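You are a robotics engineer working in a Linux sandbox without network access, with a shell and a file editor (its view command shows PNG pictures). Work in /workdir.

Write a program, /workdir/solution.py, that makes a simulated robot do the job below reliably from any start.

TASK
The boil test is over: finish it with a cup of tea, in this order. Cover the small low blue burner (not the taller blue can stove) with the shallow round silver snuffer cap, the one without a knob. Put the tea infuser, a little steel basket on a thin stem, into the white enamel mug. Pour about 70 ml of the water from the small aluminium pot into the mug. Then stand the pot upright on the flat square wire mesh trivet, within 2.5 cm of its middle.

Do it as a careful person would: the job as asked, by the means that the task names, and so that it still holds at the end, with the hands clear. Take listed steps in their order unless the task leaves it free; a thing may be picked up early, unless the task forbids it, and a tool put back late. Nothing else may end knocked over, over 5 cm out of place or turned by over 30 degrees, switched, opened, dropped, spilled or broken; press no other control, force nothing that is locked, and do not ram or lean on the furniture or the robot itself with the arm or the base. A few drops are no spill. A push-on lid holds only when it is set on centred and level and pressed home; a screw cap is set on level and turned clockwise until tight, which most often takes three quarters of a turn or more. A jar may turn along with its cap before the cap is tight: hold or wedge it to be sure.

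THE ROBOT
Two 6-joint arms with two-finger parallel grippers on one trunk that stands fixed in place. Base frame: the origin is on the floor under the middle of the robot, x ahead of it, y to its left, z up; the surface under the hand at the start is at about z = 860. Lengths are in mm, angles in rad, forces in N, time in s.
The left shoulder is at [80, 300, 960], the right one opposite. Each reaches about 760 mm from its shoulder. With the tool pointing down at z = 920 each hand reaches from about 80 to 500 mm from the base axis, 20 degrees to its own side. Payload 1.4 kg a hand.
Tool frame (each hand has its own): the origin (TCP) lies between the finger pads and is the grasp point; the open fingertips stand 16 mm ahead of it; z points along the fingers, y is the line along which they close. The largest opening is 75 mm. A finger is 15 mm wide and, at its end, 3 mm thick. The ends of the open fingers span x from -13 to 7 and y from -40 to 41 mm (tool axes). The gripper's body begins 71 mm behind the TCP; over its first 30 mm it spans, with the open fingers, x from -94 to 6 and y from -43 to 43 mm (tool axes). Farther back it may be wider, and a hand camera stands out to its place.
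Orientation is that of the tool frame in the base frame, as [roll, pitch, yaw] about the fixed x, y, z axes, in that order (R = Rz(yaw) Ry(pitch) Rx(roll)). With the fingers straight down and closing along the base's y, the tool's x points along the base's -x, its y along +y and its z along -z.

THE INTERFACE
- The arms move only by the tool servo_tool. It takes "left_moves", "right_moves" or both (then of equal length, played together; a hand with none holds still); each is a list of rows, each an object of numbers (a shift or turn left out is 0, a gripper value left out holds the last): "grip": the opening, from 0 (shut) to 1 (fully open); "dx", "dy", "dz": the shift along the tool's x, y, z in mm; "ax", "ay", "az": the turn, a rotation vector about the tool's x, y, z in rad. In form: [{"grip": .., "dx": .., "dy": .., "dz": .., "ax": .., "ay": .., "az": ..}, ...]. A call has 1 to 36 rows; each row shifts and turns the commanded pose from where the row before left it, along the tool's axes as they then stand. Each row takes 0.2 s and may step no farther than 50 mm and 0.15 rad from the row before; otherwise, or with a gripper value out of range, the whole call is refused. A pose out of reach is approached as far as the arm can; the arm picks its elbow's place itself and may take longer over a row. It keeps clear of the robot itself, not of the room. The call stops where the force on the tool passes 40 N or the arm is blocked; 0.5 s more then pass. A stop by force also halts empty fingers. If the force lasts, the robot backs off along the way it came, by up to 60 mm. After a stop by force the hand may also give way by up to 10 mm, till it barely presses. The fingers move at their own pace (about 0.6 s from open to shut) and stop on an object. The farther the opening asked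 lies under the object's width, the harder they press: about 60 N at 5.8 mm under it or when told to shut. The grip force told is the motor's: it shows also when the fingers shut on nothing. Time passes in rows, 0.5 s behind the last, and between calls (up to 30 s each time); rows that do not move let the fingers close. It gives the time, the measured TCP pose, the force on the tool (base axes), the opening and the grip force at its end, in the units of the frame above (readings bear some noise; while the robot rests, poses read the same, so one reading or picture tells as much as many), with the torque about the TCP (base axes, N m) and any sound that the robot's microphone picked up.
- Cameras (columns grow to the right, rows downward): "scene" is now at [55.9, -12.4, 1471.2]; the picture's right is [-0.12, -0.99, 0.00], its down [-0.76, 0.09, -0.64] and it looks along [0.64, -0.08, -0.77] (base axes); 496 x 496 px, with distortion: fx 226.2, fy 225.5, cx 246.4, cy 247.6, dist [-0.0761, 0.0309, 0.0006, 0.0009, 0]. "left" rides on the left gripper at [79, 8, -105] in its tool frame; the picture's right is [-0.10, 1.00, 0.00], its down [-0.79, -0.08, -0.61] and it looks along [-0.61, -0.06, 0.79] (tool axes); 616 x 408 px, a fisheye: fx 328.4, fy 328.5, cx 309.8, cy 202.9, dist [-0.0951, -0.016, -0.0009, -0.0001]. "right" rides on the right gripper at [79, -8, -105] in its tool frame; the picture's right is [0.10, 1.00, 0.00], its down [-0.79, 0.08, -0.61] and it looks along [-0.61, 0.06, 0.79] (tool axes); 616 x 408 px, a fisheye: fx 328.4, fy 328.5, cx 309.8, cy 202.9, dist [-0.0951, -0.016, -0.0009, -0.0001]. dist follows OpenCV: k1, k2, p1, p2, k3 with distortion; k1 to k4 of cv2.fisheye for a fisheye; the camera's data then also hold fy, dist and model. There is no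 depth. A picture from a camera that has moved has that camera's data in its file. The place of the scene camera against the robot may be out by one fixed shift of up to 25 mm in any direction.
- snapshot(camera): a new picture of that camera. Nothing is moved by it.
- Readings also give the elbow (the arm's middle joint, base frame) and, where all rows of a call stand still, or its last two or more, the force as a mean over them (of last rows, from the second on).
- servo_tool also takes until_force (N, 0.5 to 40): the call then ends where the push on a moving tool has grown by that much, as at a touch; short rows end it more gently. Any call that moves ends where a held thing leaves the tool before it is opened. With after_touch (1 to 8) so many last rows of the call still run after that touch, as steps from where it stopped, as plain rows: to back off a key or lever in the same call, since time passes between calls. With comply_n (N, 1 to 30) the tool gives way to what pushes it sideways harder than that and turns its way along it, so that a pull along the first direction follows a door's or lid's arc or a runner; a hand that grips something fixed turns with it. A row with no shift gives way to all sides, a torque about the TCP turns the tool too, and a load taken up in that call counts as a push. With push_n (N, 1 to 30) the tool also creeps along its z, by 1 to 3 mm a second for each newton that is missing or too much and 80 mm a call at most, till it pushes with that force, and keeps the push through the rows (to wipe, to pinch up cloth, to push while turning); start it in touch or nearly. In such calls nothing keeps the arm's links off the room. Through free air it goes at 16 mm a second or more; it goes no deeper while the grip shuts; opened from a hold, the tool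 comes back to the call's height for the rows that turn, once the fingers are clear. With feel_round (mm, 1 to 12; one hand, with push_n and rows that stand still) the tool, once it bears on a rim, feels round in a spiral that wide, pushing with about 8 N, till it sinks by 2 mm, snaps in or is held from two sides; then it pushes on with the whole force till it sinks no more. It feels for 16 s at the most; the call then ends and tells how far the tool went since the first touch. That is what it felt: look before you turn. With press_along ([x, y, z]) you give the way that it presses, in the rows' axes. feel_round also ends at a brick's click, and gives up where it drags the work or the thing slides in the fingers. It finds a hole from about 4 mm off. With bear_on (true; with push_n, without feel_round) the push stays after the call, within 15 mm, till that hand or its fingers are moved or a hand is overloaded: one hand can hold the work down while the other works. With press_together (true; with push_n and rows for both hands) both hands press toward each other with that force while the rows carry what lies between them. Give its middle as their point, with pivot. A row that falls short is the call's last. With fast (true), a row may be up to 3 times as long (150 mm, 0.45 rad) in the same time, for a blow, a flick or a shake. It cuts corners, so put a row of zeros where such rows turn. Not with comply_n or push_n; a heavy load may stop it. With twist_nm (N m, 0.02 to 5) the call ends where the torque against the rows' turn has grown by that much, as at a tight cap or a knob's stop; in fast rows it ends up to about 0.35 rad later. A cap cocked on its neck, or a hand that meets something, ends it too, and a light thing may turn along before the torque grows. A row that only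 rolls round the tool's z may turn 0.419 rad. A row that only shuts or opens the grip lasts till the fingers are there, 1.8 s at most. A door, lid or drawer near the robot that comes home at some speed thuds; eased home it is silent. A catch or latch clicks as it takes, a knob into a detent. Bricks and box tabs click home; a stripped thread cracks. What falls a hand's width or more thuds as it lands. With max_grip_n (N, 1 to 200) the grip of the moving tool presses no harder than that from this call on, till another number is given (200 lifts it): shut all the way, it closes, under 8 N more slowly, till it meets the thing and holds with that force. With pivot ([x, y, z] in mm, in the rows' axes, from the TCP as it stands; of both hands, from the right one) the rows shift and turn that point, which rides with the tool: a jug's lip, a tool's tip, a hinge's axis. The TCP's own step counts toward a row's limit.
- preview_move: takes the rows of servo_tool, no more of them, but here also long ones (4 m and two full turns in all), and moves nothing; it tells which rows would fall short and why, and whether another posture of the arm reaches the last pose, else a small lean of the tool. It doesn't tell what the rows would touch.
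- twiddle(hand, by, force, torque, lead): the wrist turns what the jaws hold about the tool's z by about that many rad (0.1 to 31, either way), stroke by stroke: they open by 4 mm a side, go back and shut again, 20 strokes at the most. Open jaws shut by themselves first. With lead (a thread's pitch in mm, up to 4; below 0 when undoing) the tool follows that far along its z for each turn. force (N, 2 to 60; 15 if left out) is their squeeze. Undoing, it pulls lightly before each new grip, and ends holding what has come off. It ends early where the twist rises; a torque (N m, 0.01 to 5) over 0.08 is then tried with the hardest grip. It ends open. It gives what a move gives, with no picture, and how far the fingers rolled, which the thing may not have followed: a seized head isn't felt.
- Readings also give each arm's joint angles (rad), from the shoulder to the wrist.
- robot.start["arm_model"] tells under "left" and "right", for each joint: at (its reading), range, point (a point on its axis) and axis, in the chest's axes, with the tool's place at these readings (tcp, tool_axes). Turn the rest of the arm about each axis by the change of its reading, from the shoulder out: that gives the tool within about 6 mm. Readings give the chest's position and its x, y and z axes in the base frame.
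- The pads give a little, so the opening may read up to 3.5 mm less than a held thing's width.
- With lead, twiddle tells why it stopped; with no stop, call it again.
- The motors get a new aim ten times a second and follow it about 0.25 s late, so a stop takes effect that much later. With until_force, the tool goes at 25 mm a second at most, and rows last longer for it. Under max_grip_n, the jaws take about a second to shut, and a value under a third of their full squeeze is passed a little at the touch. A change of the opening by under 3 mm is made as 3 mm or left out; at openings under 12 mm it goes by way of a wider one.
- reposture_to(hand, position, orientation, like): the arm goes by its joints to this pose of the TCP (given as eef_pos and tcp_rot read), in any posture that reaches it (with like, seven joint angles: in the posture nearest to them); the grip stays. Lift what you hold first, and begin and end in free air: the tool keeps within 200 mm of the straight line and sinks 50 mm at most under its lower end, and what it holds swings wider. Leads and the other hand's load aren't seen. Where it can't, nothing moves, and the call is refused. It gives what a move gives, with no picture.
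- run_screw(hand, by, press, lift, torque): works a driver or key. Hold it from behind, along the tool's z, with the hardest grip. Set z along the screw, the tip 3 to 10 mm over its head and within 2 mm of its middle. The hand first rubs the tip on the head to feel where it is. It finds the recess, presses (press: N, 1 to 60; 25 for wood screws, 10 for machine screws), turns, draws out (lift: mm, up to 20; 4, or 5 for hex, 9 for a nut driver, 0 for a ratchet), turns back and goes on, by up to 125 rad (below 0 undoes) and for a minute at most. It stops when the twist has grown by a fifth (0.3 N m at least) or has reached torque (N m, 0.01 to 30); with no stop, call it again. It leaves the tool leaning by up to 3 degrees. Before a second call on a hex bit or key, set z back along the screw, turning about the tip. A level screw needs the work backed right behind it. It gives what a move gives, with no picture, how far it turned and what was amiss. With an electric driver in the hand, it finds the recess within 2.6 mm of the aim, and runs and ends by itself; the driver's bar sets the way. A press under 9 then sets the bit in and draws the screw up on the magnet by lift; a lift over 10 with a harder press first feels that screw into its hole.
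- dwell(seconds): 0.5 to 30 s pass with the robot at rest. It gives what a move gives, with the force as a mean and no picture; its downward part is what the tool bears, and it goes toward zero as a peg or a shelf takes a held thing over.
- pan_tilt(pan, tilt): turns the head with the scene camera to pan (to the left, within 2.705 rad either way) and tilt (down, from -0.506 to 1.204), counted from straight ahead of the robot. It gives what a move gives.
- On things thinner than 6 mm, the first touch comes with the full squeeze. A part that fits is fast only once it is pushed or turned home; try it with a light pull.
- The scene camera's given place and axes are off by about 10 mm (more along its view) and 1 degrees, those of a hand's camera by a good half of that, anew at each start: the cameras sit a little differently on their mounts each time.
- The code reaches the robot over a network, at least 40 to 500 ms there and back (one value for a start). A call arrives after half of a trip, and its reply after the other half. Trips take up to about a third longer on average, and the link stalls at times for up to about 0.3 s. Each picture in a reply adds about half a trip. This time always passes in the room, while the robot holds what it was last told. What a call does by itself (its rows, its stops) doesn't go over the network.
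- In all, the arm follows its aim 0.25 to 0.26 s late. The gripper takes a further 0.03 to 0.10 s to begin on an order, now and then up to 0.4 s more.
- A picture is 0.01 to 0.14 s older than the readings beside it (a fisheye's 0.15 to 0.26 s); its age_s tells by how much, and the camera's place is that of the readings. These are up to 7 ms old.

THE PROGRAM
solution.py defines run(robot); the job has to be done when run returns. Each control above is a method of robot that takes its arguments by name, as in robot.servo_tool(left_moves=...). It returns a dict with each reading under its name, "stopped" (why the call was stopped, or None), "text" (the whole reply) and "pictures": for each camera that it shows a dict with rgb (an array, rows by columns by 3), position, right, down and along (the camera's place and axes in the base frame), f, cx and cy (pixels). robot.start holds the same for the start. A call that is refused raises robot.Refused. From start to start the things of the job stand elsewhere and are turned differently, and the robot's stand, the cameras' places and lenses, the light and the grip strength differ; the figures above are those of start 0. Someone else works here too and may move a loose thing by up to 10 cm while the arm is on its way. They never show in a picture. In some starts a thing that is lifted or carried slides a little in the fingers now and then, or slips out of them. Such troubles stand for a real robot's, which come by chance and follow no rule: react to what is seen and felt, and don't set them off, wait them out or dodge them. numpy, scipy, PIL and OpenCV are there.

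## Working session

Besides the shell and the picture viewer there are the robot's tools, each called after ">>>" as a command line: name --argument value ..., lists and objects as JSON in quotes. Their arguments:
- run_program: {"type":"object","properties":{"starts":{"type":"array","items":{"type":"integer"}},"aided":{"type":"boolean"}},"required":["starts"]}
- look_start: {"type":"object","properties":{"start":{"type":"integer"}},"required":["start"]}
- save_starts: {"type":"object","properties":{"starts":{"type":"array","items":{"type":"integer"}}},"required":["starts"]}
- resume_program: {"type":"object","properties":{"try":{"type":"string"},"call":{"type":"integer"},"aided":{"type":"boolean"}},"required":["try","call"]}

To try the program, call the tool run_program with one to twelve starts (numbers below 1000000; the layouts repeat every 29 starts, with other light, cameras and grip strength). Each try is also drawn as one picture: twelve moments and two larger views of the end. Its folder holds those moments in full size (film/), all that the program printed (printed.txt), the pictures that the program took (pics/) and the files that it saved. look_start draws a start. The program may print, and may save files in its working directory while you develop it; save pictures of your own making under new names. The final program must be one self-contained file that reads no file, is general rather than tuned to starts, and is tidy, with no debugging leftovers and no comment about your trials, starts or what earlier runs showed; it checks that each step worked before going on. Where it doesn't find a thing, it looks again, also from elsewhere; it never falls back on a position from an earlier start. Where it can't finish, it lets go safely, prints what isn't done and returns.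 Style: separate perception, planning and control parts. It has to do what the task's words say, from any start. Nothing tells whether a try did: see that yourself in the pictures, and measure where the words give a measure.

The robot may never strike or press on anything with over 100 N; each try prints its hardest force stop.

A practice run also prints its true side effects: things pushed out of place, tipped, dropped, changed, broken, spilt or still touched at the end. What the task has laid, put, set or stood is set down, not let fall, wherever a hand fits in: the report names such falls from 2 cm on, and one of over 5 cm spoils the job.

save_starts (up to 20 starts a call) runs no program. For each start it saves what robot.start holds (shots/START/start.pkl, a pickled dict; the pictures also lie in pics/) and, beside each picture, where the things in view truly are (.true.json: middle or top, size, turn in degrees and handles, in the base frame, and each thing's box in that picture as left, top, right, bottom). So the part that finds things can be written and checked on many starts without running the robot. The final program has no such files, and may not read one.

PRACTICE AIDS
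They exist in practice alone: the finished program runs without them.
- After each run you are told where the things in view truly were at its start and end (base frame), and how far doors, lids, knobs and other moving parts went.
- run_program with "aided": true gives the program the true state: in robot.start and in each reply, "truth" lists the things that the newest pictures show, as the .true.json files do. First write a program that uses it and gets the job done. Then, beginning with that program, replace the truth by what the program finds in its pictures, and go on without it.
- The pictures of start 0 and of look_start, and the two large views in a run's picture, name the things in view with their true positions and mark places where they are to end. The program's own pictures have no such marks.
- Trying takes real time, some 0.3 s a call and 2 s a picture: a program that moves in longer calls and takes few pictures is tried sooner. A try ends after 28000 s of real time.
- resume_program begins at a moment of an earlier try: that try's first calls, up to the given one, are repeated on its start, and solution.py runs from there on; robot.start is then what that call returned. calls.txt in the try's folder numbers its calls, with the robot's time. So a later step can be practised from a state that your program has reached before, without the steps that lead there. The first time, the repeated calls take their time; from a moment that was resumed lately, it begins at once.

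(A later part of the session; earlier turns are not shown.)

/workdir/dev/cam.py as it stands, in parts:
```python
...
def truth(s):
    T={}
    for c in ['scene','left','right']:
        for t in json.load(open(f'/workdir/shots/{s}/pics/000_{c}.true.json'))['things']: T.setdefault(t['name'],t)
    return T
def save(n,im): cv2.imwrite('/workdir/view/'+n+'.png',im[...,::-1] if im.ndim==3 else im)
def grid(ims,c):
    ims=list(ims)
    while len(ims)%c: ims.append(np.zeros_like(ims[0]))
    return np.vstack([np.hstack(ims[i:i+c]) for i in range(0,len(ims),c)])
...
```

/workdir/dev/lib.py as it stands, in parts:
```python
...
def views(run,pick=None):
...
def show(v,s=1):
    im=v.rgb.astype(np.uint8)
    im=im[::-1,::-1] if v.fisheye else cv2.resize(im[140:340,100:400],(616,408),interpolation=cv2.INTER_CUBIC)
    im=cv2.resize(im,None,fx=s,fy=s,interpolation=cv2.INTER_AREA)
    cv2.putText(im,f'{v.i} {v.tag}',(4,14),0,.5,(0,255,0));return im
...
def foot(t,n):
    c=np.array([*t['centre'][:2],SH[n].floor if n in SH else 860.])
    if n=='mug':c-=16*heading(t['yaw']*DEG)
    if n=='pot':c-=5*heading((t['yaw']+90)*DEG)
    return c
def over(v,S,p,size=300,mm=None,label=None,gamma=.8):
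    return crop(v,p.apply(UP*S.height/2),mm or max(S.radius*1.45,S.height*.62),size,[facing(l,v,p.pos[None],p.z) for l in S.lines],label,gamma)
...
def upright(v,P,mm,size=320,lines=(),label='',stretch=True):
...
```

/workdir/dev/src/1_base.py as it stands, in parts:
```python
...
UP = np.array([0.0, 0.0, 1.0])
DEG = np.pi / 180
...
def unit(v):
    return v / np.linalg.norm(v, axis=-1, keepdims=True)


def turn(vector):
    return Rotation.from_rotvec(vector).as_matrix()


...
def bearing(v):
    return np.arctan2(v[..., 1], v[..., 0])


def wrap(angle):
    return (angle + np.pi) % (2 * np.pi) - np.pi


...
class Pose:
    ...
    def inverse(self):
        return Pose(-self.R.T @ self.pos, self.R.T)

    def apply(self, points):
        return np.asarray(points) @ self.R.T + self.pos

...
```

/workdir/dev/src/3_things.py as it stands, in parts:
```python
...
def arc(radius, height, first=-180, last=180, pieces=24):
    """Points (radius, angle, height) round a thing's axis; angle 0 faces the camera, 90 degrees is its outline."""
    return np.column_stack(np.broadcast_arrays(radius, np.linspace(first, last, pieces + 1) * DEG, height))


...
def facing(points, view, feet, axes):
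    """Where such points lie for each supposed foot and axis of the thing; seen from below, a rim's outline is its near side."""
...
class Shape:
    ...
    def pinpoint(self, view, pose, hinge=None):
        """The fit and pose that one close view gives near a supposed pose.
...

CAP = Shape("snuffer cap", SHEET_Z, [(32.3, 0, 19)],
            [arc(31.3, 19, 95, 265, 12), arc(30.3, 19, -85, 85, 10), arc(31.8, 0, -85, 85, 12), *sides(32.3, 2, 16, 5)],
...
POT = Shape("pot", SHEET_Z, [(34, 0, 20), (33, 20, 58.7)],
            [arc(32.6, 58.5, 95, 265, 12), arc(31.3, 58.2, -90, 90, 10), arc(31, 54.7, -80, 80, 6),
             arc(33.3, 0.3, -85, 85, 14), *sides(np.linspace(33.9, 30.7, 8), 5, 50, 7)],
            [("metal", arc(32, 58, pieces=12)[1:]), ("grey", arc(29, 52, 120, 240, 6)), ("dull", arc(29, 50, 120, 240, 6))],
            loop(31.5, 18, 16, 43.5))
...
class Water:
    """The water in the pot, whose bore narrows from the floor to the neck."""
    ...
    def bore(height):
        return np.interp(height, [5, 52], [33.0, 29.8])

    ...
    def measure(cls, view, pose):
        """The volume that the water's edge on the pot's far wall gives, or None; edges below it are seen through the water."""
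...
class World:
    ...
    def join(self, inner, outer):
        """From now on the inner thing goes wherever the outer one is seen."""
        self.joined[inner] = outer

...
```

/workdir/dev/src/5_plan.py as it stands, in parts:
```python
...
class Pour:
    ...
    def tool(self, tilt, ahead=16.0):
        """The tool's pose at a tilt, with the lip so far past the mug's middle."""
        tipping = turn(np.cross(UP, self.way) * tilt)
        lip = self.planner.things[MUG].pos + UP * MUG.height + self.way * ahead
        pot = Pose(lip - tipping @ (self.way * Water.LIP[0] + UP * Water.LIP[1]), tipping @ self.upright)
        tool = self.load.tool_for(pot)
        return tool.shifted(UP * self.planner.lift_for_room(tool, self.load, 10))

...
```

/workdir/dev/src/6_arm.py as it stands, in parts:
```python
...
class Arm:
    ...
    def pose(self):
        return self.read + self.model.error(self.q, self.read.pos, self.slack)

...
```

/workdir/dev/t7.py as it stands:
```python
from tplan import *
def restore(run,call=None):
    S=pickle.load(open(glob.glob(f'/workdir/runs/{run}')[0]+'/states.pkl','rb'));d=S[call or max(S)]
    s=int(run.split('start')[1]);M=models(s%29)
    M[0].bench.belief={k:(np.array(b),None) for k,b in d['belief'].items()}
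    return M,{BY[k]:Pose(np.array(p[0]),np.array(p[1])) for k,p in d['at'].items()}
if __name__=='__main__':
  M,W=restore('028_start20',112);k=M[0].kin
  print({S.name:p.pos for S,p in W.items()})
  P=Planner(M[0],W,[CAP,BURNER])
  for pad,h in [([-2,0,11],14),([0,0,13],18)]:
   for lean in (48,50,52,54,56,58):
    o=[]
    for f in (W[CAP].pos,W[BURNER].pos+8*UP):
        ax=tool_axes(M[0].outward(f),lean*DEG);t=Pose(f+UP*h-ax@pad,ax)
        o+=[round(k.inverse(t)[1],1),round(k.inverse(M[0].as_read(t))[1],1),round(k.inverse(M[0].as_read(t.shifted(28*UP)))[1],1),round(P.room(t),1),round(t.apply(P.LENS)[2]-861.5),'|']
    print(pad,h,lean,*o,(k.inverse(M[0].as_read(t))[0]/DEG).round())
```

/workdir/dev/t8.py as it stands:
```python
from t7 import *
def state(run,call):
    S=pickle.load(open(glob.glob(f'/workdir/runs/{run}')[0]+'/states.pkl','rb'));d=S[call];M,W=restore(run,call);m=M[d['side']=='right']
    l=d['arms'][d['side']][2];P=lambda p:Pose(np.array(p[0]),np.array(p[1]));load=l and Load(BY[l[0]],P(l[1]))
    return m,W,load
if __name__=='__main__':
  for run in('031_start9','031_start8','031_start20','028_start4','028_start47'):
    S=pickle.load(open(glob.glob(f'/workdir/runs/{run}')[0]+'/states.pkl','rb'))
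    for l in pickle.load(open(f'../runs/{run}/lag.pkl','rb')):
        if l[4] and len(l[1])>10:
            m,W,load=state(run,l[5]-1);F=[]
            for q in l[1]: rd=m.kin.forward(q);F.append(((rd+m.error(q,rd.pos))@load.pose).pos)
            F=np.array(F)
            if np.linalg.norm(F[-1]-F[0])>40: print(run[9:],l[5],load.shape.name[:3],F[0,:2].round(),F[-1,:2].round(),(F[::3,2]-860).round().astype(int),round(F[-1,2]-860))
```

```bash
cd /workdir/dev && sed -n '/== pour/,$p' ../runs/038_start2/log.txt | cut -c1-260; sed -n '145,180p' ../runs/038_start2/calls.txt | cut -c1-200; cat lib.py
```

```text
== pour the water and stand the pot on the trivet 131 256.9
 v25 right True 746 1370 [ 0.  -1.2  0.5 -0.2  0.1 -0. ] 2
  v25 pot 0.77 [0 2] | snu 0.64 [1 4]
 v26 right True 906 1444 [ 0.1 -0.7  0.6 -0.1 -0.1 -0.1] 1
 v27 right True 181 427 [-0.1 -1.9  2.2 -0.   0.1  0.9] 8
 v28 right True 404 913 [ 2.2 -1.   0.7 -0.4 -0.1  0.4] 7
  water 3 [92. 92. 92.] handle -273 pot [664.0, -11.0, 891.0] yaw -83.0 tilt 0 z [862.0, 920.0]
 v29 right True 1088 1547 [-0.4  0.3  0.2 -0.2  0.   0.1] 1
  v29 pot 0.76 [-2 -1] | snu 0.71 [-1  4]
pick pot c147 right lean 54 swing 0 (24, 24, 8)
   settle [ 1.1 -1.5  1.8] 0.5 sag 0.0
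  v30 ready 0.51 [-0.92  0.79  1.27] vs truth [-0.5 -0.6  1.1] tilt 0.0/0
   settle -6.0 -3.2 -2.8 [ 0.4 -0.1  1.7] 0.1 sag -9.5
   settle 2.6 [-0.9 -0.5 -1.3] 0.2 sag -7.5
  shut 62.2 [1.57 0.59 1.6 ] lag [-0.18 -0.74 -9.24] vs truth [-0.5 -1.5  1.1] tilt 0.0/0
   settle 11.2 10.3 7.8 6.1 [-0.1 -0.3  3.1] 0.2 sag 20.8
  v31 load 0.50 gap 62.2 [ 0.7 -0.2  1.6  0.   0. ] vs truth [ 1.  -1.7  1.9] tilt 0.4/0
  route 27 46
   settle -5.2 -4.2 -4.7 [ 0.6  0.3 -1.3] 0.2 sag 9.8
  v32 load 0.44 gap 62.9 [ 9.3 -3.2 22.5 -0.  10.9] vs truth [19.1  4.6 -0.9] tilt 11.1/2
  v32 mug 0.72 [6 1] | snu 0.31 sight 0.7 wide 0.46 [-10 -11] | tri 0.65 [2 2]
  STOP 173 right [ 515.4 -177.4 1048.4] t: 346.5
left_eef_pos: [299.8, 431.9, 1058.1]
left_tcp_rot: [3.14, 0.208, -2.672]
left_force: [-0.2, -0.2, 0.6]
left_moment: [0.0, -0.01, 0.0]
left_finger_gap: 74.6
left_grip_force: 0.1
left_joint angles: [-0.501, 0.03, 0.0, 1.466, 1.44, 1.566, -0.031]
left_elbow: [84.0, 313.0, 1224.0]
right_eef_pos: [516.3, -176.8, 1053.1]
right_tcp_rot: [-3.121, 0.991, -2.681]
right_force: [0.3, -0.1, 0.9]
right
SETBACK 173 the right arm stopped: stopped in row 15 (right hand): the held thing left the tool; the commanded pose is now the measured one
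 v33 right True 1595 2410 [ 0.1  0.1  0.8  0.1 -0.  -0.1] 1
  v33 mug 0.36 sight 0.9 wide 0.38 [5 0] | snu 0.66 [0 4] | tri 0.67 [0 0]
 v34 right True 1759 2484 [-0.7  0.5 -0.6 -0.2 -0.1 -0.2] 3
 v35 right True 1892 2689 [-1.2  0.4 -1.4 -0.2 -0.2 -0.1] 5
 v36 left True 1865 2503 [ 0.2  0.3 -0.3  0.  -0.1  0. ] 0
 v37 left True 1828 2700 [ 0.4  0.4 -0.4  0.1  0.   0. ] 1
  search pot 0.36 [857.5 -22.5 861.5]
Not done: pour the water and stand the pot on the trivet (the pot is too far away)
USE 595 MB 62 s cpu 393 s 195 calls
145 294.8 s servo_tool
146 295.6 s servo_tool
147 295.7 s snapshot
148 300.3 s servo_tool
149 302.1 s servo_tool
150 303.0 s servo_tool
151 303.1 s snapshot
152 305.4 s servo_tool
153 307.2 s servo_tool
154 309.1 s servo_tool
155 310.9 s servo_tool
156 313.1 s servo_tool
157 314.9 s servo_tool
158 316.6 s servo_tool
159 318.7 s servo_tool
160 320.6 s servo_tool
161 322.4 s servo_tool
162 324.3 s servo_tool
163 326.1 s servo_tool
164 326.9 s servo_tool
165 327.0 s snapshot
166 333.9 s servo_tool
167 335.7 s servo_tool
168 337.6 s servo_tool
169 339.4 s servo_tool
170 341.2 s servo_tool
171 342.1 s servo_tool
172 342.1 s snapshot
173 346.5 s servo_tool
174 347.7 s servo_tool
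175 348.5 s servo_tool
176 349.8 s servo_tool
177 351.4 s servo_tool
178 353.2 s servo_tool
179 356.2 s servo_tool
180 357.0 s servo_tool
import glob,os,sys,json,pickle,time
os.environ['OMP_NUM_THREADS']='1';os.environ['OPENBLAS_NUM_THREADS']='1'
for _f in ['/workdir/dev/src/1_base.py','/workdir/dev/src/devtools.py']+sorted(glob.glob('/workdir/dev/src/[2-9]*.py')):
    exec(compile(open(_f).read(),_f,'exec'))
from cam import save,grid,start,truth
def views(run,pick=None):
    out=[];B=BenchMap({})
    for i,d in enumerate(pickle.load(open(sorted(glob.glob(f'/workdir/runs/{run}'))[0]+'/views.pkl','rb'))):
        if pick and not pick(i,d) and d['camera'] in B.wood: continue
        v=View.__new__(View);v.__dict__.update(d);v.i=i
        v.photo=Photo(cv2.imdecode(d['rgb'],1));v.clear=np.unpackbits(d['clear']).reshape(v.rgb.shape[:2]).astype(np.float32)
        for k in('pose','read','mount','tool','held'):
            if d.get(k):setattr(v,k,Pose(*d[k]))
        B.balance(v)
        if not pick or pick(i,d): out.append(v)
    return out
def show(v,s=1):
    im=v.rgb.astype(np.uint8)
    im=im[::-1,::-1] if v.fisheye else cv2.resize(im[140:340,100:400],(616,408),interpolation=cv2.INTER_CUBIC)
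    im=cv2.resize(im,None,fx=s,fy=s,interpolation=cv2.INTER_AREA)
    cv2.putText(im,f'{v.i} {v.tag}',(4,14),0,.5,(0,255,0));return im
def crop(v,P,mm,size=300,lines=(),label=None,gamma=1):
    u=v.project(np.asarray(P,float));half=mm*v.focal[0]/np.linalg.norm(P-v.pose.pos);sg=-1 if v.fisheye else 1
    t=np.linspace(-half,half,size)*sg;g=(np.stack(np.meshgrid(t,t),-1)+u).astype(np.float32)
    im=cv2.remap((255*(v.rgb/255)**gamma).astype(np.uint8),g,None,cv2.INTER_CUBIC)
    for l in lines:
        for p in ((v.project(np.asarray(l,float)).reshape(-1,2)-u)*sg/half+1)*(size-1)/2: cv2.circle(im,(int(p[0]*8),int(p[1]*8)),7,(0,255,0),-1,cv2.LINE_AA,3)
    cv2.putText(im,label or f'{getattr(v,"i","")}',(4,14),0,.45,(255,255,0));return im
SH=dict(cap=CAP,burner=BURNER,pot=POT,mug=MUG,infuser=INFUSER,trivet=TRIVET)
def foot(t,n):
    c=np.array([*t['centre'][:2],SH[n].floor if n in SH else 860.])
    if n=='mug':c-=16*heading(t['yaw']*DEG)
    if n=='pot':c-=5*heading((t['yaw']+90)*DEG)
    return c
def over(v,S,p,size=300,mm=None,label=None,gamma=.8):
    return crop(v,p.apply(UP*S.height/2),mm or max(S.radius*1.45,S.height*.62),size,[facing(l,v,p.pos[None],p.z) for l in S.lines],label,gamma)
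BY={S.name:S for S in SH.values()}
def upright(v,P,mm,size=320,lines=(),label='',stretch=True):
    f=unit(P-v.pose.pos);r=unit(np.cross(f,UP));d=np.cross(f,r);t=np.linspace(-mm,mm,size)
    G=P+t[None,:,None]*r+t[:,None,None]*d
    im=cv2.remap(v.rgb,v.project(G).astype(np.float32),None,cv2.INTER_CUBIC)
    if stretch: c=im[size//4:-size//4,size//4:-size//4];lo,hi=np.percentile(c,[.5,99.5]);im=(im-lo)/(hi-lo)*215+20
    im=np.clip(im,0,255).astype(np.uint8)
    for l in lines:
        q=np.asarray(l).reshape(-1,3)-v.pose.pos;q=q/(q@f)[:,None]*np.linalg.norm(P-v.pose.pos)
        for x,y in zip(q@r,q@d): cv2.circle(im,(int((x/mm+1)*(size-1)*4),int((y/mm+1)*(size-1)*4)),6,(0,255,0),-1,cv2.LINE_AA,3)
    cv2.putText(im,label,(4,14),0,.45,(255,255,0));return im
BY[STEM.name]=STEM
```

View /workdir/runs/038_start2/film.png

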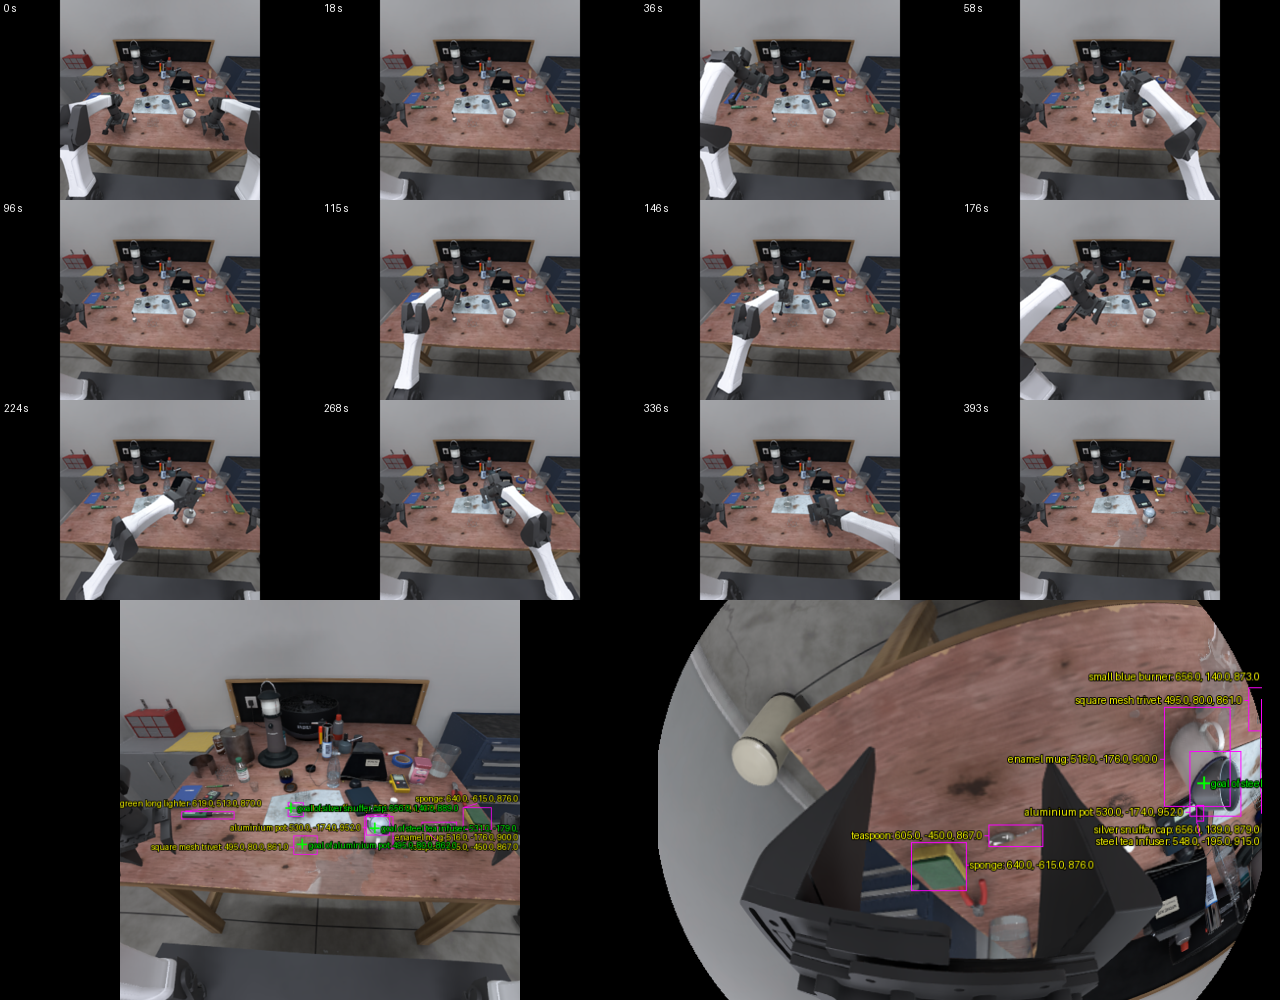

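```bash
cd /workdir/dev && cat > t22.py <<'E'
from lib import *
V=views('038_start2',lambda i,d:i in(30,31,32))
ims=[show(v) for v in V]
for v in V: 
    print(v.i,v.truth['pot'],v.tool.pos)
    c=np.array(v.truth['pot']['centre']);print(v.tool.inverse().apply(c))
v=V[2];P=v.tool@v.held
ims.append(cv2.resize(over(v,POT,P,408,70),(616,408)))
save('a',grid(ims,2))
E
python3 t22.py
```

```text
30 {'name': 'aluminium pot', 'centre': [664.0, -11.0, 891.0], 'size': [68.0, 78.0, 59.0], 'yaw': -83.0, 'tilt': 0, 'foot_top_z': [862.0, 920.0]} [625.01 -27.56 928.34]
[ 4.91 -2.13 56.21]
31 {'name': 'aluminium pot', 'centre': [662.0, -10.0, 899.0], 'size': [68.0, 78.0, 59.0], 'yaw': -82.0, 'tilt': 0, 'foot_top_z': [869.0, 929.0]} [656.04 -13.22 918.64]
[11.88  0.29 17.04]
32 {'name': 'aluminium pot', 'centre': [481.0, -71.0, 931.0], 'size': [68.0, 78.0, 59.0], 'yaw': -83.0, 'tilt': 2, 'foot_top_z': [900.0, 962.0]} [475.11 -72.66 969.16]
[27.38 -1.08 27.25]
```

View /workdir/view/a.png

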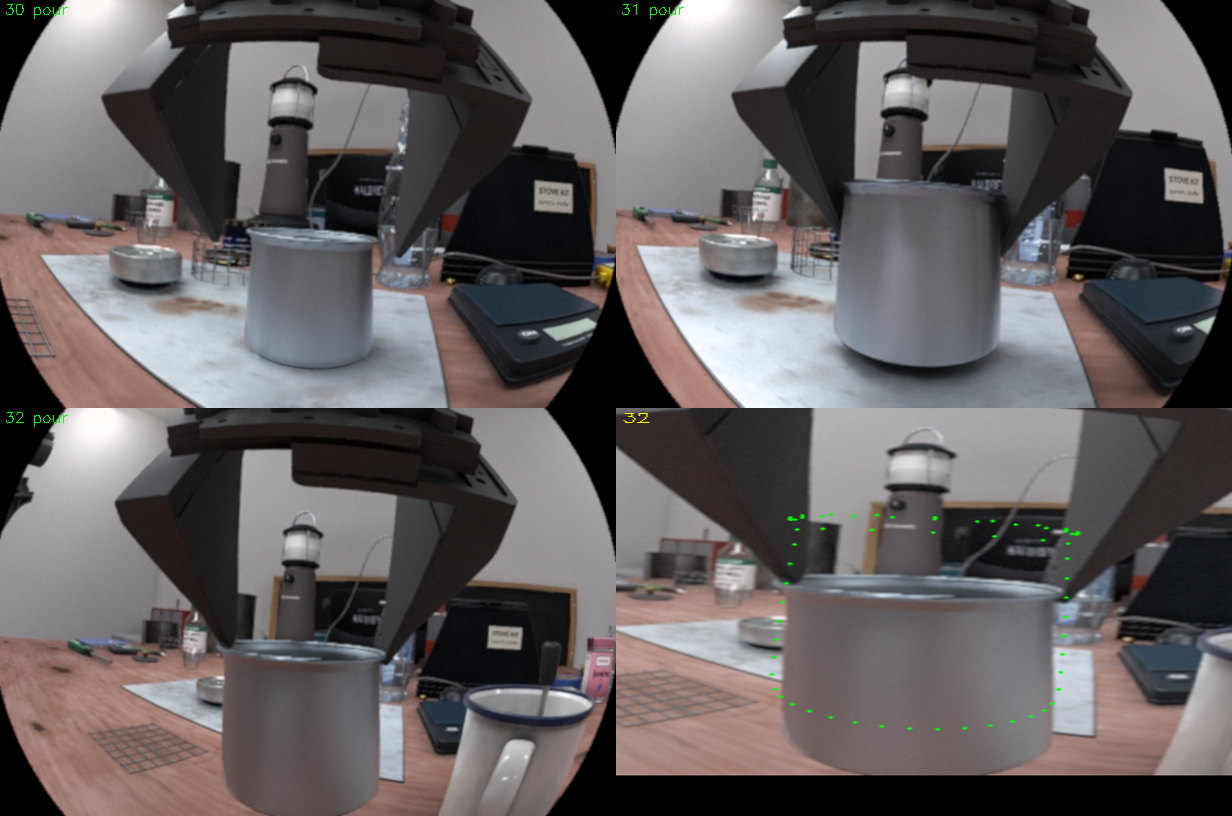

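```bash
cd /workdir/dev && cat > t23.py <<'E'
from lib import *
N={'snuffer cap':'cap','infuser':'infuser','pot':'pot'}
tot={}
for d in sorted(glob.glob('/workdir/runs/*/views.pkl')):
    try: V=pickle.load(open(d,'rb'))
    except Exception as e: continue
    last=None;o=[]
    for i,v in enumerate(V):
        n=N.get(v.get('load'))
        if not n or not v.get('tool') or not v['truth'].get(n): last=None;continue
        T=Pose(*v['tool']);c=T.inverse().apply(np.array(v['truth'][n]['centre']))
        if last and last[0]==n:
            tot[n]=tot.get(n,0)+v['t']-last[2]
            s=c-last[1]
            if np.linalg.norm(s)>5.5: o.append(f"{n} v{i} t{v['t']-t0:.0f} {(T.R@s).round().astype(int)} tilt{v['truth'][n]['tilt']}")
        else: t0=v['t']
        last=(n,c,v['t'])
    L=open(d.replace('views.pkl','log.txt')).read() if os.path.exists(d.replace('views.pkl','log.txt')) else ''
    if o or 'left the tool' in L: print(d.split('/')[-2],'; '.join(o),'LEFT' if 'left the tool' in L else '')
print(tot,len(glob.glob('/workdir/runs/*/views.pkl')))
E
python3 t23.py
```

```text
010_start5 infuser v30 t10 [-2 -9  0] tilt1; pot v40 t11 [ -6 -15   0] tilt1; pot v42 t27 [-2  0 -8] tilt32; pot v43 t34 [ 1  2 -8] tilt66; pot v45 t52 [-9  9 11] tilt1 
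012_start5 pot v18 t15 [ -6 -13  -1] tilt1; pot v31 t20 [-8  9 11] tilt2 
015_start5 pot v18 t14 [ 9 -8 -1] tilt1; pot v31 t23 [-4  9 -9] tilt20 
018_start34 pot v18 t13 [ 9 -9 -1] tilt1 
018_start5 pot v18 t14 [ 8 -8  0] tilt1; pot v29 t20 [-5  6 -8] tilt1 
019_start1 cap v18 t11 [-11  -6  -3] tilt0 
019_start34 infuser v22 t11 [-2 -5  0] tilt2 
022_start17 cap v14 t10 [1 5 1] tilt1; infuser v24 t12 [ 2 11 -2] tilt1; pot v39 t10 [-4  5  0] tilt6; pot v43 t52 [ 4 -5 -1] tilt6 
022_start25 infuser v27 t11 [-3 -3  3] tilt2; pot v41 t59 [-3  6 -4] tilt4 
027_start25 pot v2 t19 [-2  4 -3] tilt4 
028_start20 cap v18 t6 [-14 -11   1] tilt1; infuser v23 t64 [ -2 -10   0] tilt1 
028_start4 infuser v22 t15 [ 3  6 -1] tilt0 
031_start9  LEFT
034_start10  LEFT
034_start20 cap v36 t11 [-6  5 -1] tilt7 LEFT
037_start9 infuser v22 t11 [ 6 -2  4] tilt1 
038_start2 pot v32 t15 [  0  -2 -19] tilt2 LEFT
{'cap': 704.0999999999996, 'infuser': 866.0999999999996, 'pot': 2352.799999999999} 62
```

```bash
cd /workdir/runs && for r in 031_start9 034_start10 034_start20; do echo "## $r"; grep -v '^left_\|^right\|^chest' $r/log.txt | grep -B12 -m1 'left the tool' | cut -c1-190; done
```

```text
## 031_start9
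 v32 right True 842 1502 [ 0.  -0.1  0.4  0.1  0.1  0. ] 0
  v32 pot 0.66 [4 0] | snu 0.71 [2 0]
pick pot c174 right lean 60 swing -25 (24, 24, 32)
   settle -2.9 [-0.2  1.   1.5] 0.2 sag -2.3
  v33 ready 0.54 [-5.99 -0.84  1.7 ] vs truth [ 0.1 -2.5  0. ] tilt 0.0/0
   settle -6.1 -2.8 2.5 2.9 3.6 [ 0.   0.3 -0.1] 0.3 sag -3.0
   settle -3.0 -2.2 [0.  0.1 0.6] 0.3 sag -7.2
  shut 62.6 [ 0.27 -0.04 -0.29] lag [-1.05  0.04 -6.97] vs truth [-0.9 -1.5  0. ] tilt 0.0/0
   settle 12.7 7.1 5.8 5.9 4.6 [-0.6  0.9  3.8] 0.3 sag 20.0
  v34 load 0.54 gap 62.6 [-0.6 -0.   1.4  0.   0. ] vs truth [ 0.9 -2.5  1.6] tilt 0.4/1
  STOP 198 right [ 684.9 -125.8 1049.5] t: 381.3
r
SETBACK 198 the right arm stopped: stopped in row 12 (right hand): the held thing left the tool; the commanded pose is now the measured one
## 034_start10
  v29 pot 0.66 [0 0] | snu 0.72 [0 0]
pick pot c156 right lean 48 swing 0 (24, 24, 2)
   settle 3.8 4.6 [-0.8  0.1  2.1] 0.3 sag 6.8
  v30 ready 0.61 [1.59 1.48 1.68] vs truth [3.7 1.6 1.5] tilt 0.0/0
   settle -10.8 -3.5 [-0.8  0.1 -0.9] 0.1 sag -4.6
   settle [-0.5  0.  -1.8] 0.2 sag -4.6
  shut 62.3 [2.05 0.25 2.62] lag [-2.3  -0.61 -6.63] vs truth [2.7 0.6 1.5] tilt 0.0/0
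   settle 10.3 7.7 6.0 5.7 [ 0.4 -0.1  2.5] 0.7 sag 19.1
  v31 load 0.57 gap 62.3 [-0.8  0.5  2.1 -0.  -1.5] vs truth [3.3 1.7 1.5] tilt 0.3/1
  SOUND heard: thud
  STOP 175 right [ 476.8 -139.8 1072. ] t: 347.8
r
SETBACK 175 the right arm stopped: stopped in row 18 (right hand): the held thing left the tool; the commanded pose is now the measured one
## 034_start20
 v50 right True 1115 1569 [ 0.   0.8 -0.6 -0.1  0.1  0.1] 1
  v50 pot 0.74 [-2 -1] | snu 0.58 [-1  0]
shift pot [640. -60. 860.]
pick pot c298 right lean 60 swing 0 (24, 24, 39)
   settle [ 2.5 -0.3 -0.6] 0.5 sag 0.0
  v51 ready 0.53 [3.81 0.74 1.4 ] vs truth [ 8.7 -2.3  1.3] tilt 0.0/0
   settle -4.5 [ 1.7 -0.3 -0. ] 0.3 sag -3.6
   settle [ 0.5 -0.4 -1.8] 0.3 sag -3.6
  shut 62.6 [-0.56  0.46  1.34] lag [ 2.33 -0.86 -4.91] vs truth [ 7.7 -3.3  1.3] tilt 0.0/0
   settle 11.3 5.3 [-0.7  0.   1.8] 0.1 sag 9.7
  v52 load 0.37 gap 62.6 [ 2.7  0.5 -4.6  0.   0. ] vs truth [ 2.7 -3.7  1. ] tilt 0.3/0
  STOP 312 right [643.4 -64.  955.4] t: 638.6
SETBACK 312 the right arm stopped: stopped in row 10 (right hand): the held thing left the tool; the commanded pose is now the measured one
```

```bash
cd /workdir/dev && sed -n '/^pour c250/,$p' ../runs/038_start1/log.txt | grep -v settle | cut -c1-200; echo; sed -n '/^pour c/,$p' ../runs/038_start0/log.txt | cut -c1-200; cat t18.py
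```

```text
pour c250 36.9 81.8 way 70 hand 15 cost 6
  v42 load 0.57 gap 62.4 [-0.5  0.3  0.6  0.   0. ] vs truth [ 2.6 -1.2  0.1] tilt 37.0/37
  confirm 0.56 [ 0.79 -0.9  -0.65] vs truth [ 0.8 -1.5 -0.7] tilt 0.0/0
  v43 load 0.48 gap 62.0 [-0.2  0.   0.8  0.   0. ] vs truth [ 4.2 -3.7 -0.2] tilt 37.9/38
  v44 load 0.61 gap 62.0 [ 0.5 -0.2 -0.6  0.   0. ] vs truth [ 3.1 -1.8  1.5] tilt 1.4/1
  route 25 45
  v45 load 0.60 gap 62.0 [ 0.8 -0.7 -0.8  0.   0. ] vs truth [ 2.7 -1.1  0.8] tilt 1.4/2
  v45 mug 0.63 [12  0] | tri 0.12 sight 0.9 wide 0.30 [6 7]
SETBACK 269 the trivet isn't where it was
 v46 right True 1178 1644 [ 0.2  0.6 -0.3  0.   0.   0.1] 1
  v46 pot 0.74 [-1  0] | snu 0.78 [ 0 -1]
 v47 right True 1164 1623 [-0.2 -0.1 -0.5 -0.2 -0.1 -0.1] 1
  v47 pot 0.76 [2 0] | tri 0.79 [-2  0]
 v48 right True 1299 1700 [ 0.2  0.2 -0.  -0.   0.   0.1] 0
  v48 pot 0.74 [1 0] | snu 0.77 [1 1]
 v49 right True 1326 1648 [ 0.2  0.3 -0.3  0.   0.   0.1] 0
 v50 right True 106 352 [-0.9  0.2  0.8 -0.  -0.  -0.1] 2
 v51 right True 212 631 [ 1.6 -0.2 -0.2  0.   0.1  0.1] 3
 v52 right True 1185 2140 [ 0.6 -0.7  0.1 -0.1  0.1 -0. ] 1
 v53 right True 156 550 [-1.1  0.5  0.2  0.  -0.  -0. ] 2
 v54 right True 442 1110 [ 1.2  0.5 -0.5 -0.1  0.  -0. ] 2
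 v55 right True 561 1630 [-1.   0.  -0.1  0.1 -0.   0.1] 1
 v56 right True 182 396 [-0.3  0.  -0.9 -0.  -0.1  0.1] 1
  water 8 [17. 16. 14.] handle -291 pot [692.0, -75.0, 891.0] yaw 80.0 tilt 0 z [862.0, 920.0]
  POURED 73.41934358043764
 v57 right True 1230 1589 [ 0.6 -0.5  0.1  0.   0.1 -0. ] 1
  v57 pot 0.73 [-1  0] | snu 0.82 [-1  0]
pick pot c316 right lean 60 swing -5 (24, 24, 15)
  v58 ready 0.55 [1.61 1.65 1.16] vs truth [ 5.3 -1.4  1. ] tilt 0.0/0
  shut 62.0 [-0.69  1.51 -0.68] lag [-0.78  2.71 -5.52] vs truth [ 5.3 -3.4  1. ] tilt 0.0/0
  v59 load 0.56 gap 62.0 [ 0.7  0.2 -0.9  0.   0. ] vs truth [ 4.2 -2.7  1.7] tilt 0.5/1
  route 13 25
  v60 load 0.58 gap 62.0 [0.3 0.2 1.1 0.  0. ] vs truth [4.2 0.4 0.2] tilt 0.4/0
  v60 tri 0.62 [1 2]
  v61 load 0.54 gap 62.0 [-0.5 -0.3 -0.8  0.   0. ] vs truth [4.9 0.5 1.6] tilt 0.4/1
  v61 snu 0.56 [10  4] | tri 0.62 [2 2]
  down [2.1  0.84 1.94] lag [ -6.09  -1.51 -10.8 ]
 v62 right True 1450 2097 [-0.3 -0.4 -0.1 -0.3 -0.1 -0.1] 2
  v62 pot 0.71 [-1 -2]
 v63 right True 1699 2168 [-0.3 -0.1 -0.  -0.2 -0.1 -0.1] 1
 v64 right True 1047 1510 [-0.3  0.  -0.3 -0.2 -0.   0. ] 1
 v65 right True 992 1425 [-0.2  0.3 -0.8 -0.3 -0.1 -0.1] 3
  water 3 [25. 27. 28.] handle -192 pot [491.0, 28.0, 891.0] yaw 103.0 tilt 0 z [862.0, 921.0]
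  END tri 0.73 [1 1] [ 0.65 -2.12  2.  ] trivet [495.0, 30.0, 861.0] yaw -90.0 tilt 0 z [860.0, 862.0]
USE 699 MB 112 s cpu 788 s 368 calls

pour c177 36.0 80.0 way 69 hand 25 cost 53
   settle [-0.4 -1.1  0.7] 0.9 sag 4.4
  v34 load 0.58 gap 61.8 [0.  0.1 0.4 0.  0. ] vs truth [-0.3 -1.1 -0. ] tilt 35.2/35
  confirm 0.62 [ 0.43 -1.45 -0.13] vs truth [ 0.4 -2.9 -0.1] tilt 0.0/0
   settle -0.4 [-1.  -0.8  1.1] 0.5 sag 4.1
  v35 load 0.57 gap 61.4 [-0.2 -0.1  0.3  0.   0. ] vs truth [ 0.3 -3.8 -0.2] tilt 36.0/36
  v36 load 0.58 gap 61.4 [ 0.5 -0.2 -1.   0.   0. ] vs truth [-0.4 -0.8  1.8] tilt 1.4/1
  route 16 27
   settle -2.5 [-0.1  1.8  0.4] 0.7 sag 2.1
  v37 load 0.60 gap 61.4 [-0.6  0.2  1.   0.   0. ] vs truth [0.2 0.1 1.3] tilt 1.3/1
  v37 tri 0.65 [0 1]
   settle [0.8 1.8 1.6] 0.7 sag 2.1
  v38 load 0.57 gap 61.4 [ 0.8 -0.2 -0.8  0.   0. ] vs truth [-2.1 -1.2  1.4] tilt 0.5/1
  v38 
   settle [-0.5  1.  -1.7] 0.3 sag 2.1
   settle [-0.2  1.1 -0.2] 0.3 sag 2.1
   settle -2.2 -2.2 -2.4 [-2.1 -0.3 -2.3] 0.7 sag -3.4
  down [2.13 0.3  1.27] lag [-3.99 -1.08 -5.76]
 v39 right True 1241 1612 [ 0.1 -0.4 -0.2 -0.1 -0.  -0.1] 1
  v39 pot 0.64 [0 0] | snu 0.73 [3 0]
 v40 right True 1434 1778 [-0.6  0.6 -0.4 -0.1 -0.   0.1] 1
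 v41 right True 818 1541 [-0.3 -0.1 -1.  -0.2 -0.   0.1] 2
 v42 right True 872 1662 [ 0.3  0.2 -1.  -0.   0.   0. ] 1
 v43 right True 1021 1476 [-0.4  0.   0.3 -0.3 -0.  -0. ] 2
 v44 right True 1105 1598 [ 0.  -0.9  0.5 -0.2 -0.   0.1] 2
 v45 right True 904 1540 [ 0.5 -0.2 -0.1 -0.2  0.   0.1] 1
  water 6 [10. 10. 13.] handle -36 pot [504.0, -72.0, 891.0] yaw -130.0 tilt 0 z [862.0, 921.0]
  END tri 0.74 [0 0] [3.65 0.92 2.  ] trivet [495.0, -70.0, 861.0] yaw -90.0 tilt 0 z [860.0, 862.0]
  POURED 81.23710079346645
USE 603 MB 68 s cpu 464 s 234 calls
from t8 import *
ims=[]
for run in sys.argv[1:]:
  n=len(pickle.load(open(glob.glob(f'../runs/{run}')[0]+'/views.pkl','rb')))
  for v in views(run,lambda i,d:n-4<=i<n-1):
    t=v.truth['pot'];f=foot(t,'pot');f[2]=862
    fit,p=POT.pinpoint(v,Pose(f,np.eye(3)));vol=Water.measure(v,p)
    ray=unit(v.pose.pos-p.apply(UP*30));rel=wrap(bearing(-ray)-(t['yaw']+120)*DEG)/DEG
    marks=[facing(arc(Water.bore(h),h,110,250,2),v,p.pos[None],UP) for h in (1.5,10,20)]
    ims.append(upright(v,p.apply(UP*52),38,300,marks,f'{run[9:]} el{np.arcsin(ray[2])/DEG:.0f} rel{rel:.0f} {vol and round(vol)}'))
save('a',grid(ims,6))
```

```bash
cd /workdir/dev && cat > t24.py <<'E'
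from t8 import *
ims=[]
for run,idx in (('038_start0',range(40,46)),('038_start1',(49,52,55,63,64,65))):
  for v in views(run,lambda i,d:i in idx):
    t=v.truth['pot'];f=foot(t,'pot');f[2]=862
    fit,p=POT.pinpoint(v,Pose(f,turn(UP*(t['yaw']+120)*DEG)));vol=Water.measure(v,p)
    ray=unit(v.pose.pos-p.apply(UP*30));rel=wrap(bearing(-ray)-(t['yaw']+120)*DEG)/DEG
    marks=[facing(arc(Water.bore(h),h,110,250,2),v,p.pos[None],UP) for h in (1.5,10,20)]
    ims.append(upright(v,p.apply(UP*52),38,300,marks,f'{run[9:]} v{v.i} el{np.arcsin(ray[2])/DEG:.0f} rel{rel:.0f} {vol and round(vol)}'))
    h,s=v.prof;print(run,v.i,vol and round(vol),' '.join(f'{x*100:.0f}' for x in s[:48:2]),h[0])
save('a',grid(ims,6))
E
python3 t24.py
```

```text
038_start0 40 23 1 6 12 17 17 17 17 23 33 43 52 58 59 55 46 32 17 5 -4 -9 -9 -7 -5 -4 2.5
038_start0 41 15 15 18 19 21 24 29 31 33 31 28 24 19 17 11 7 1 -2 -3 -2 -1 -2 -3 -2 -1 2.5
038_start0 42 26 5 2 2 -0 1 6 13 21 30 36 42 47 50 52 52 47 38 26 13 6 2 -2 -5 -4 2.5
038_start0 43 17 13 16 21 26 32 39 45 49 51 49 45 40 33 27 20 14 7 -0 -6 -9 -7 -7 -6 -6 2.5
038_start0 44 None 4 8 12 16 21 23 26 28 30 30 29 27 24 22 18 15 11 6 3 -1 -1 -3 -6 -6 2.5
038_start0 45 23 -1 1 3 7 12 17 22 27 34 41 46 49 50 49 46 41 32 22 14 6 1 -2 -4 -4 2.5
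038_start1 49 None 0 0 0 0 0 0 0 0 0 0 0 0 0 0 0 0 0 0 0 0 0 0 0 0 2.5
038_start1 52 None 0 0 0 0 0 0 0 0 0 0 0 0 0 0 0 0 0 0 0 0 0 0 0 0 2.5
038_start1 55 None 0 0 0 0 0 0 0 0 0 0 0 0 0 0 0 0 0 0 0 0 0 0 0 0 2.5
038_start1 63 18 12 19 23 24 30 39 50 58 64 64 60 47 28 3 -12 -18 -18 -11 -2 6 10 10 9 5 2.5
038_start1 64 None 13 17 19 22 25 27 28 29 31 31 28 22 11 1 -7 -10 -9 -8 -7 -5 -3 -1 0 0 2.5
038_start1 65 19 7 11 18 23 28 34 43 52 56 58 56 52 42 25 5 -10 -15 -16 -11 -5 -3 -3 -4 -4 2.5
```

View /workdir/view/a.png

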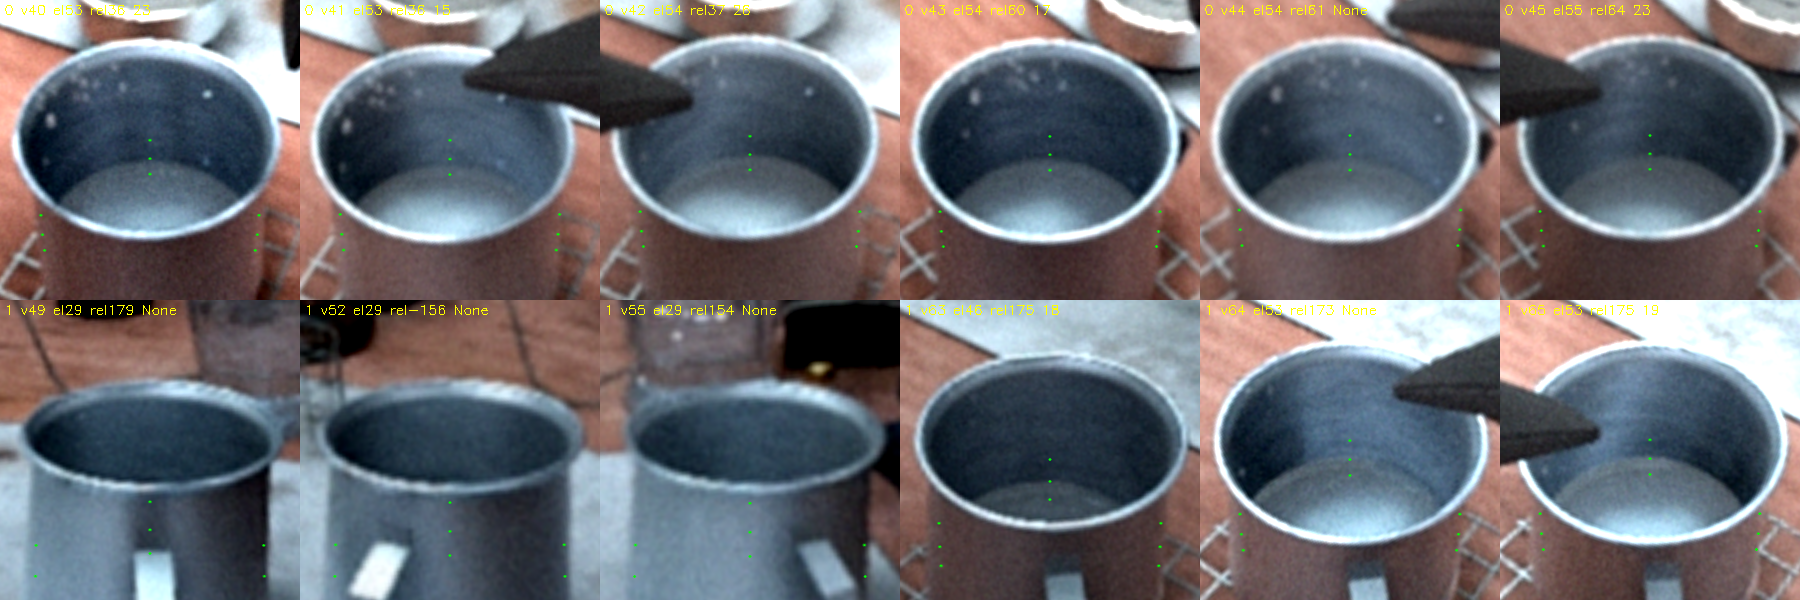

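```bash
cd /workdir/dev && python3 - <<'E'
import glob,re
for f in sorted(glob.glob('../runs/03[3-8]*/log.txt')):
    L=open(f).read()
    print(f.split('/')[2],[(round((int(a)-float(b)+180)%360-180),round((float(b)+120+180)%360-180)) for a,b in re.findall(r'handle (\S+) pot .*? yaw (\S+)',L)])
E
cat > t22.py <<'E'
from lib import *
V=views('038_start1',lambda i,d:i in(44,45,60,61))
ims=[show(v) for v in V]
save('a',grid(ims,2))
E
python3 t22.py
```

```text
033_start15 []
033_start7 []
034_start1 [(-12, -147)]
034_start10 [(13, -163), (-4, 172), (-4, -167)]
034_start12 [(-11, -151), (-10, -137)]
034_start20 [(-8, -61), (-9, -57), (-6, -6)]
035_start1 [(-9, -147), (8, -164)]
035_start10 [(13, -163), (-115, -152)]
035_start16 [(13, 176), (-97, -167)]
035_start28 [(0, -87), (-5, -97)]
036_start1 []
037_start11 [(3, -81), (-6, -81), (-6, -81), (-6, -93)]
037_start22 [(8, 97), (7, 68)]
037_start24 [(2, -89), (-11, -112)]
037_start9 [(-1, -62), (105, -15)]
038_start0 [(-5, -40), (94, -10)]
038_start1 [(-9, -147), (-11, -160), (65, -137)]
038_start2 [(170, 37)]
038_start3 [(1, -91), (-8, -100)]
```

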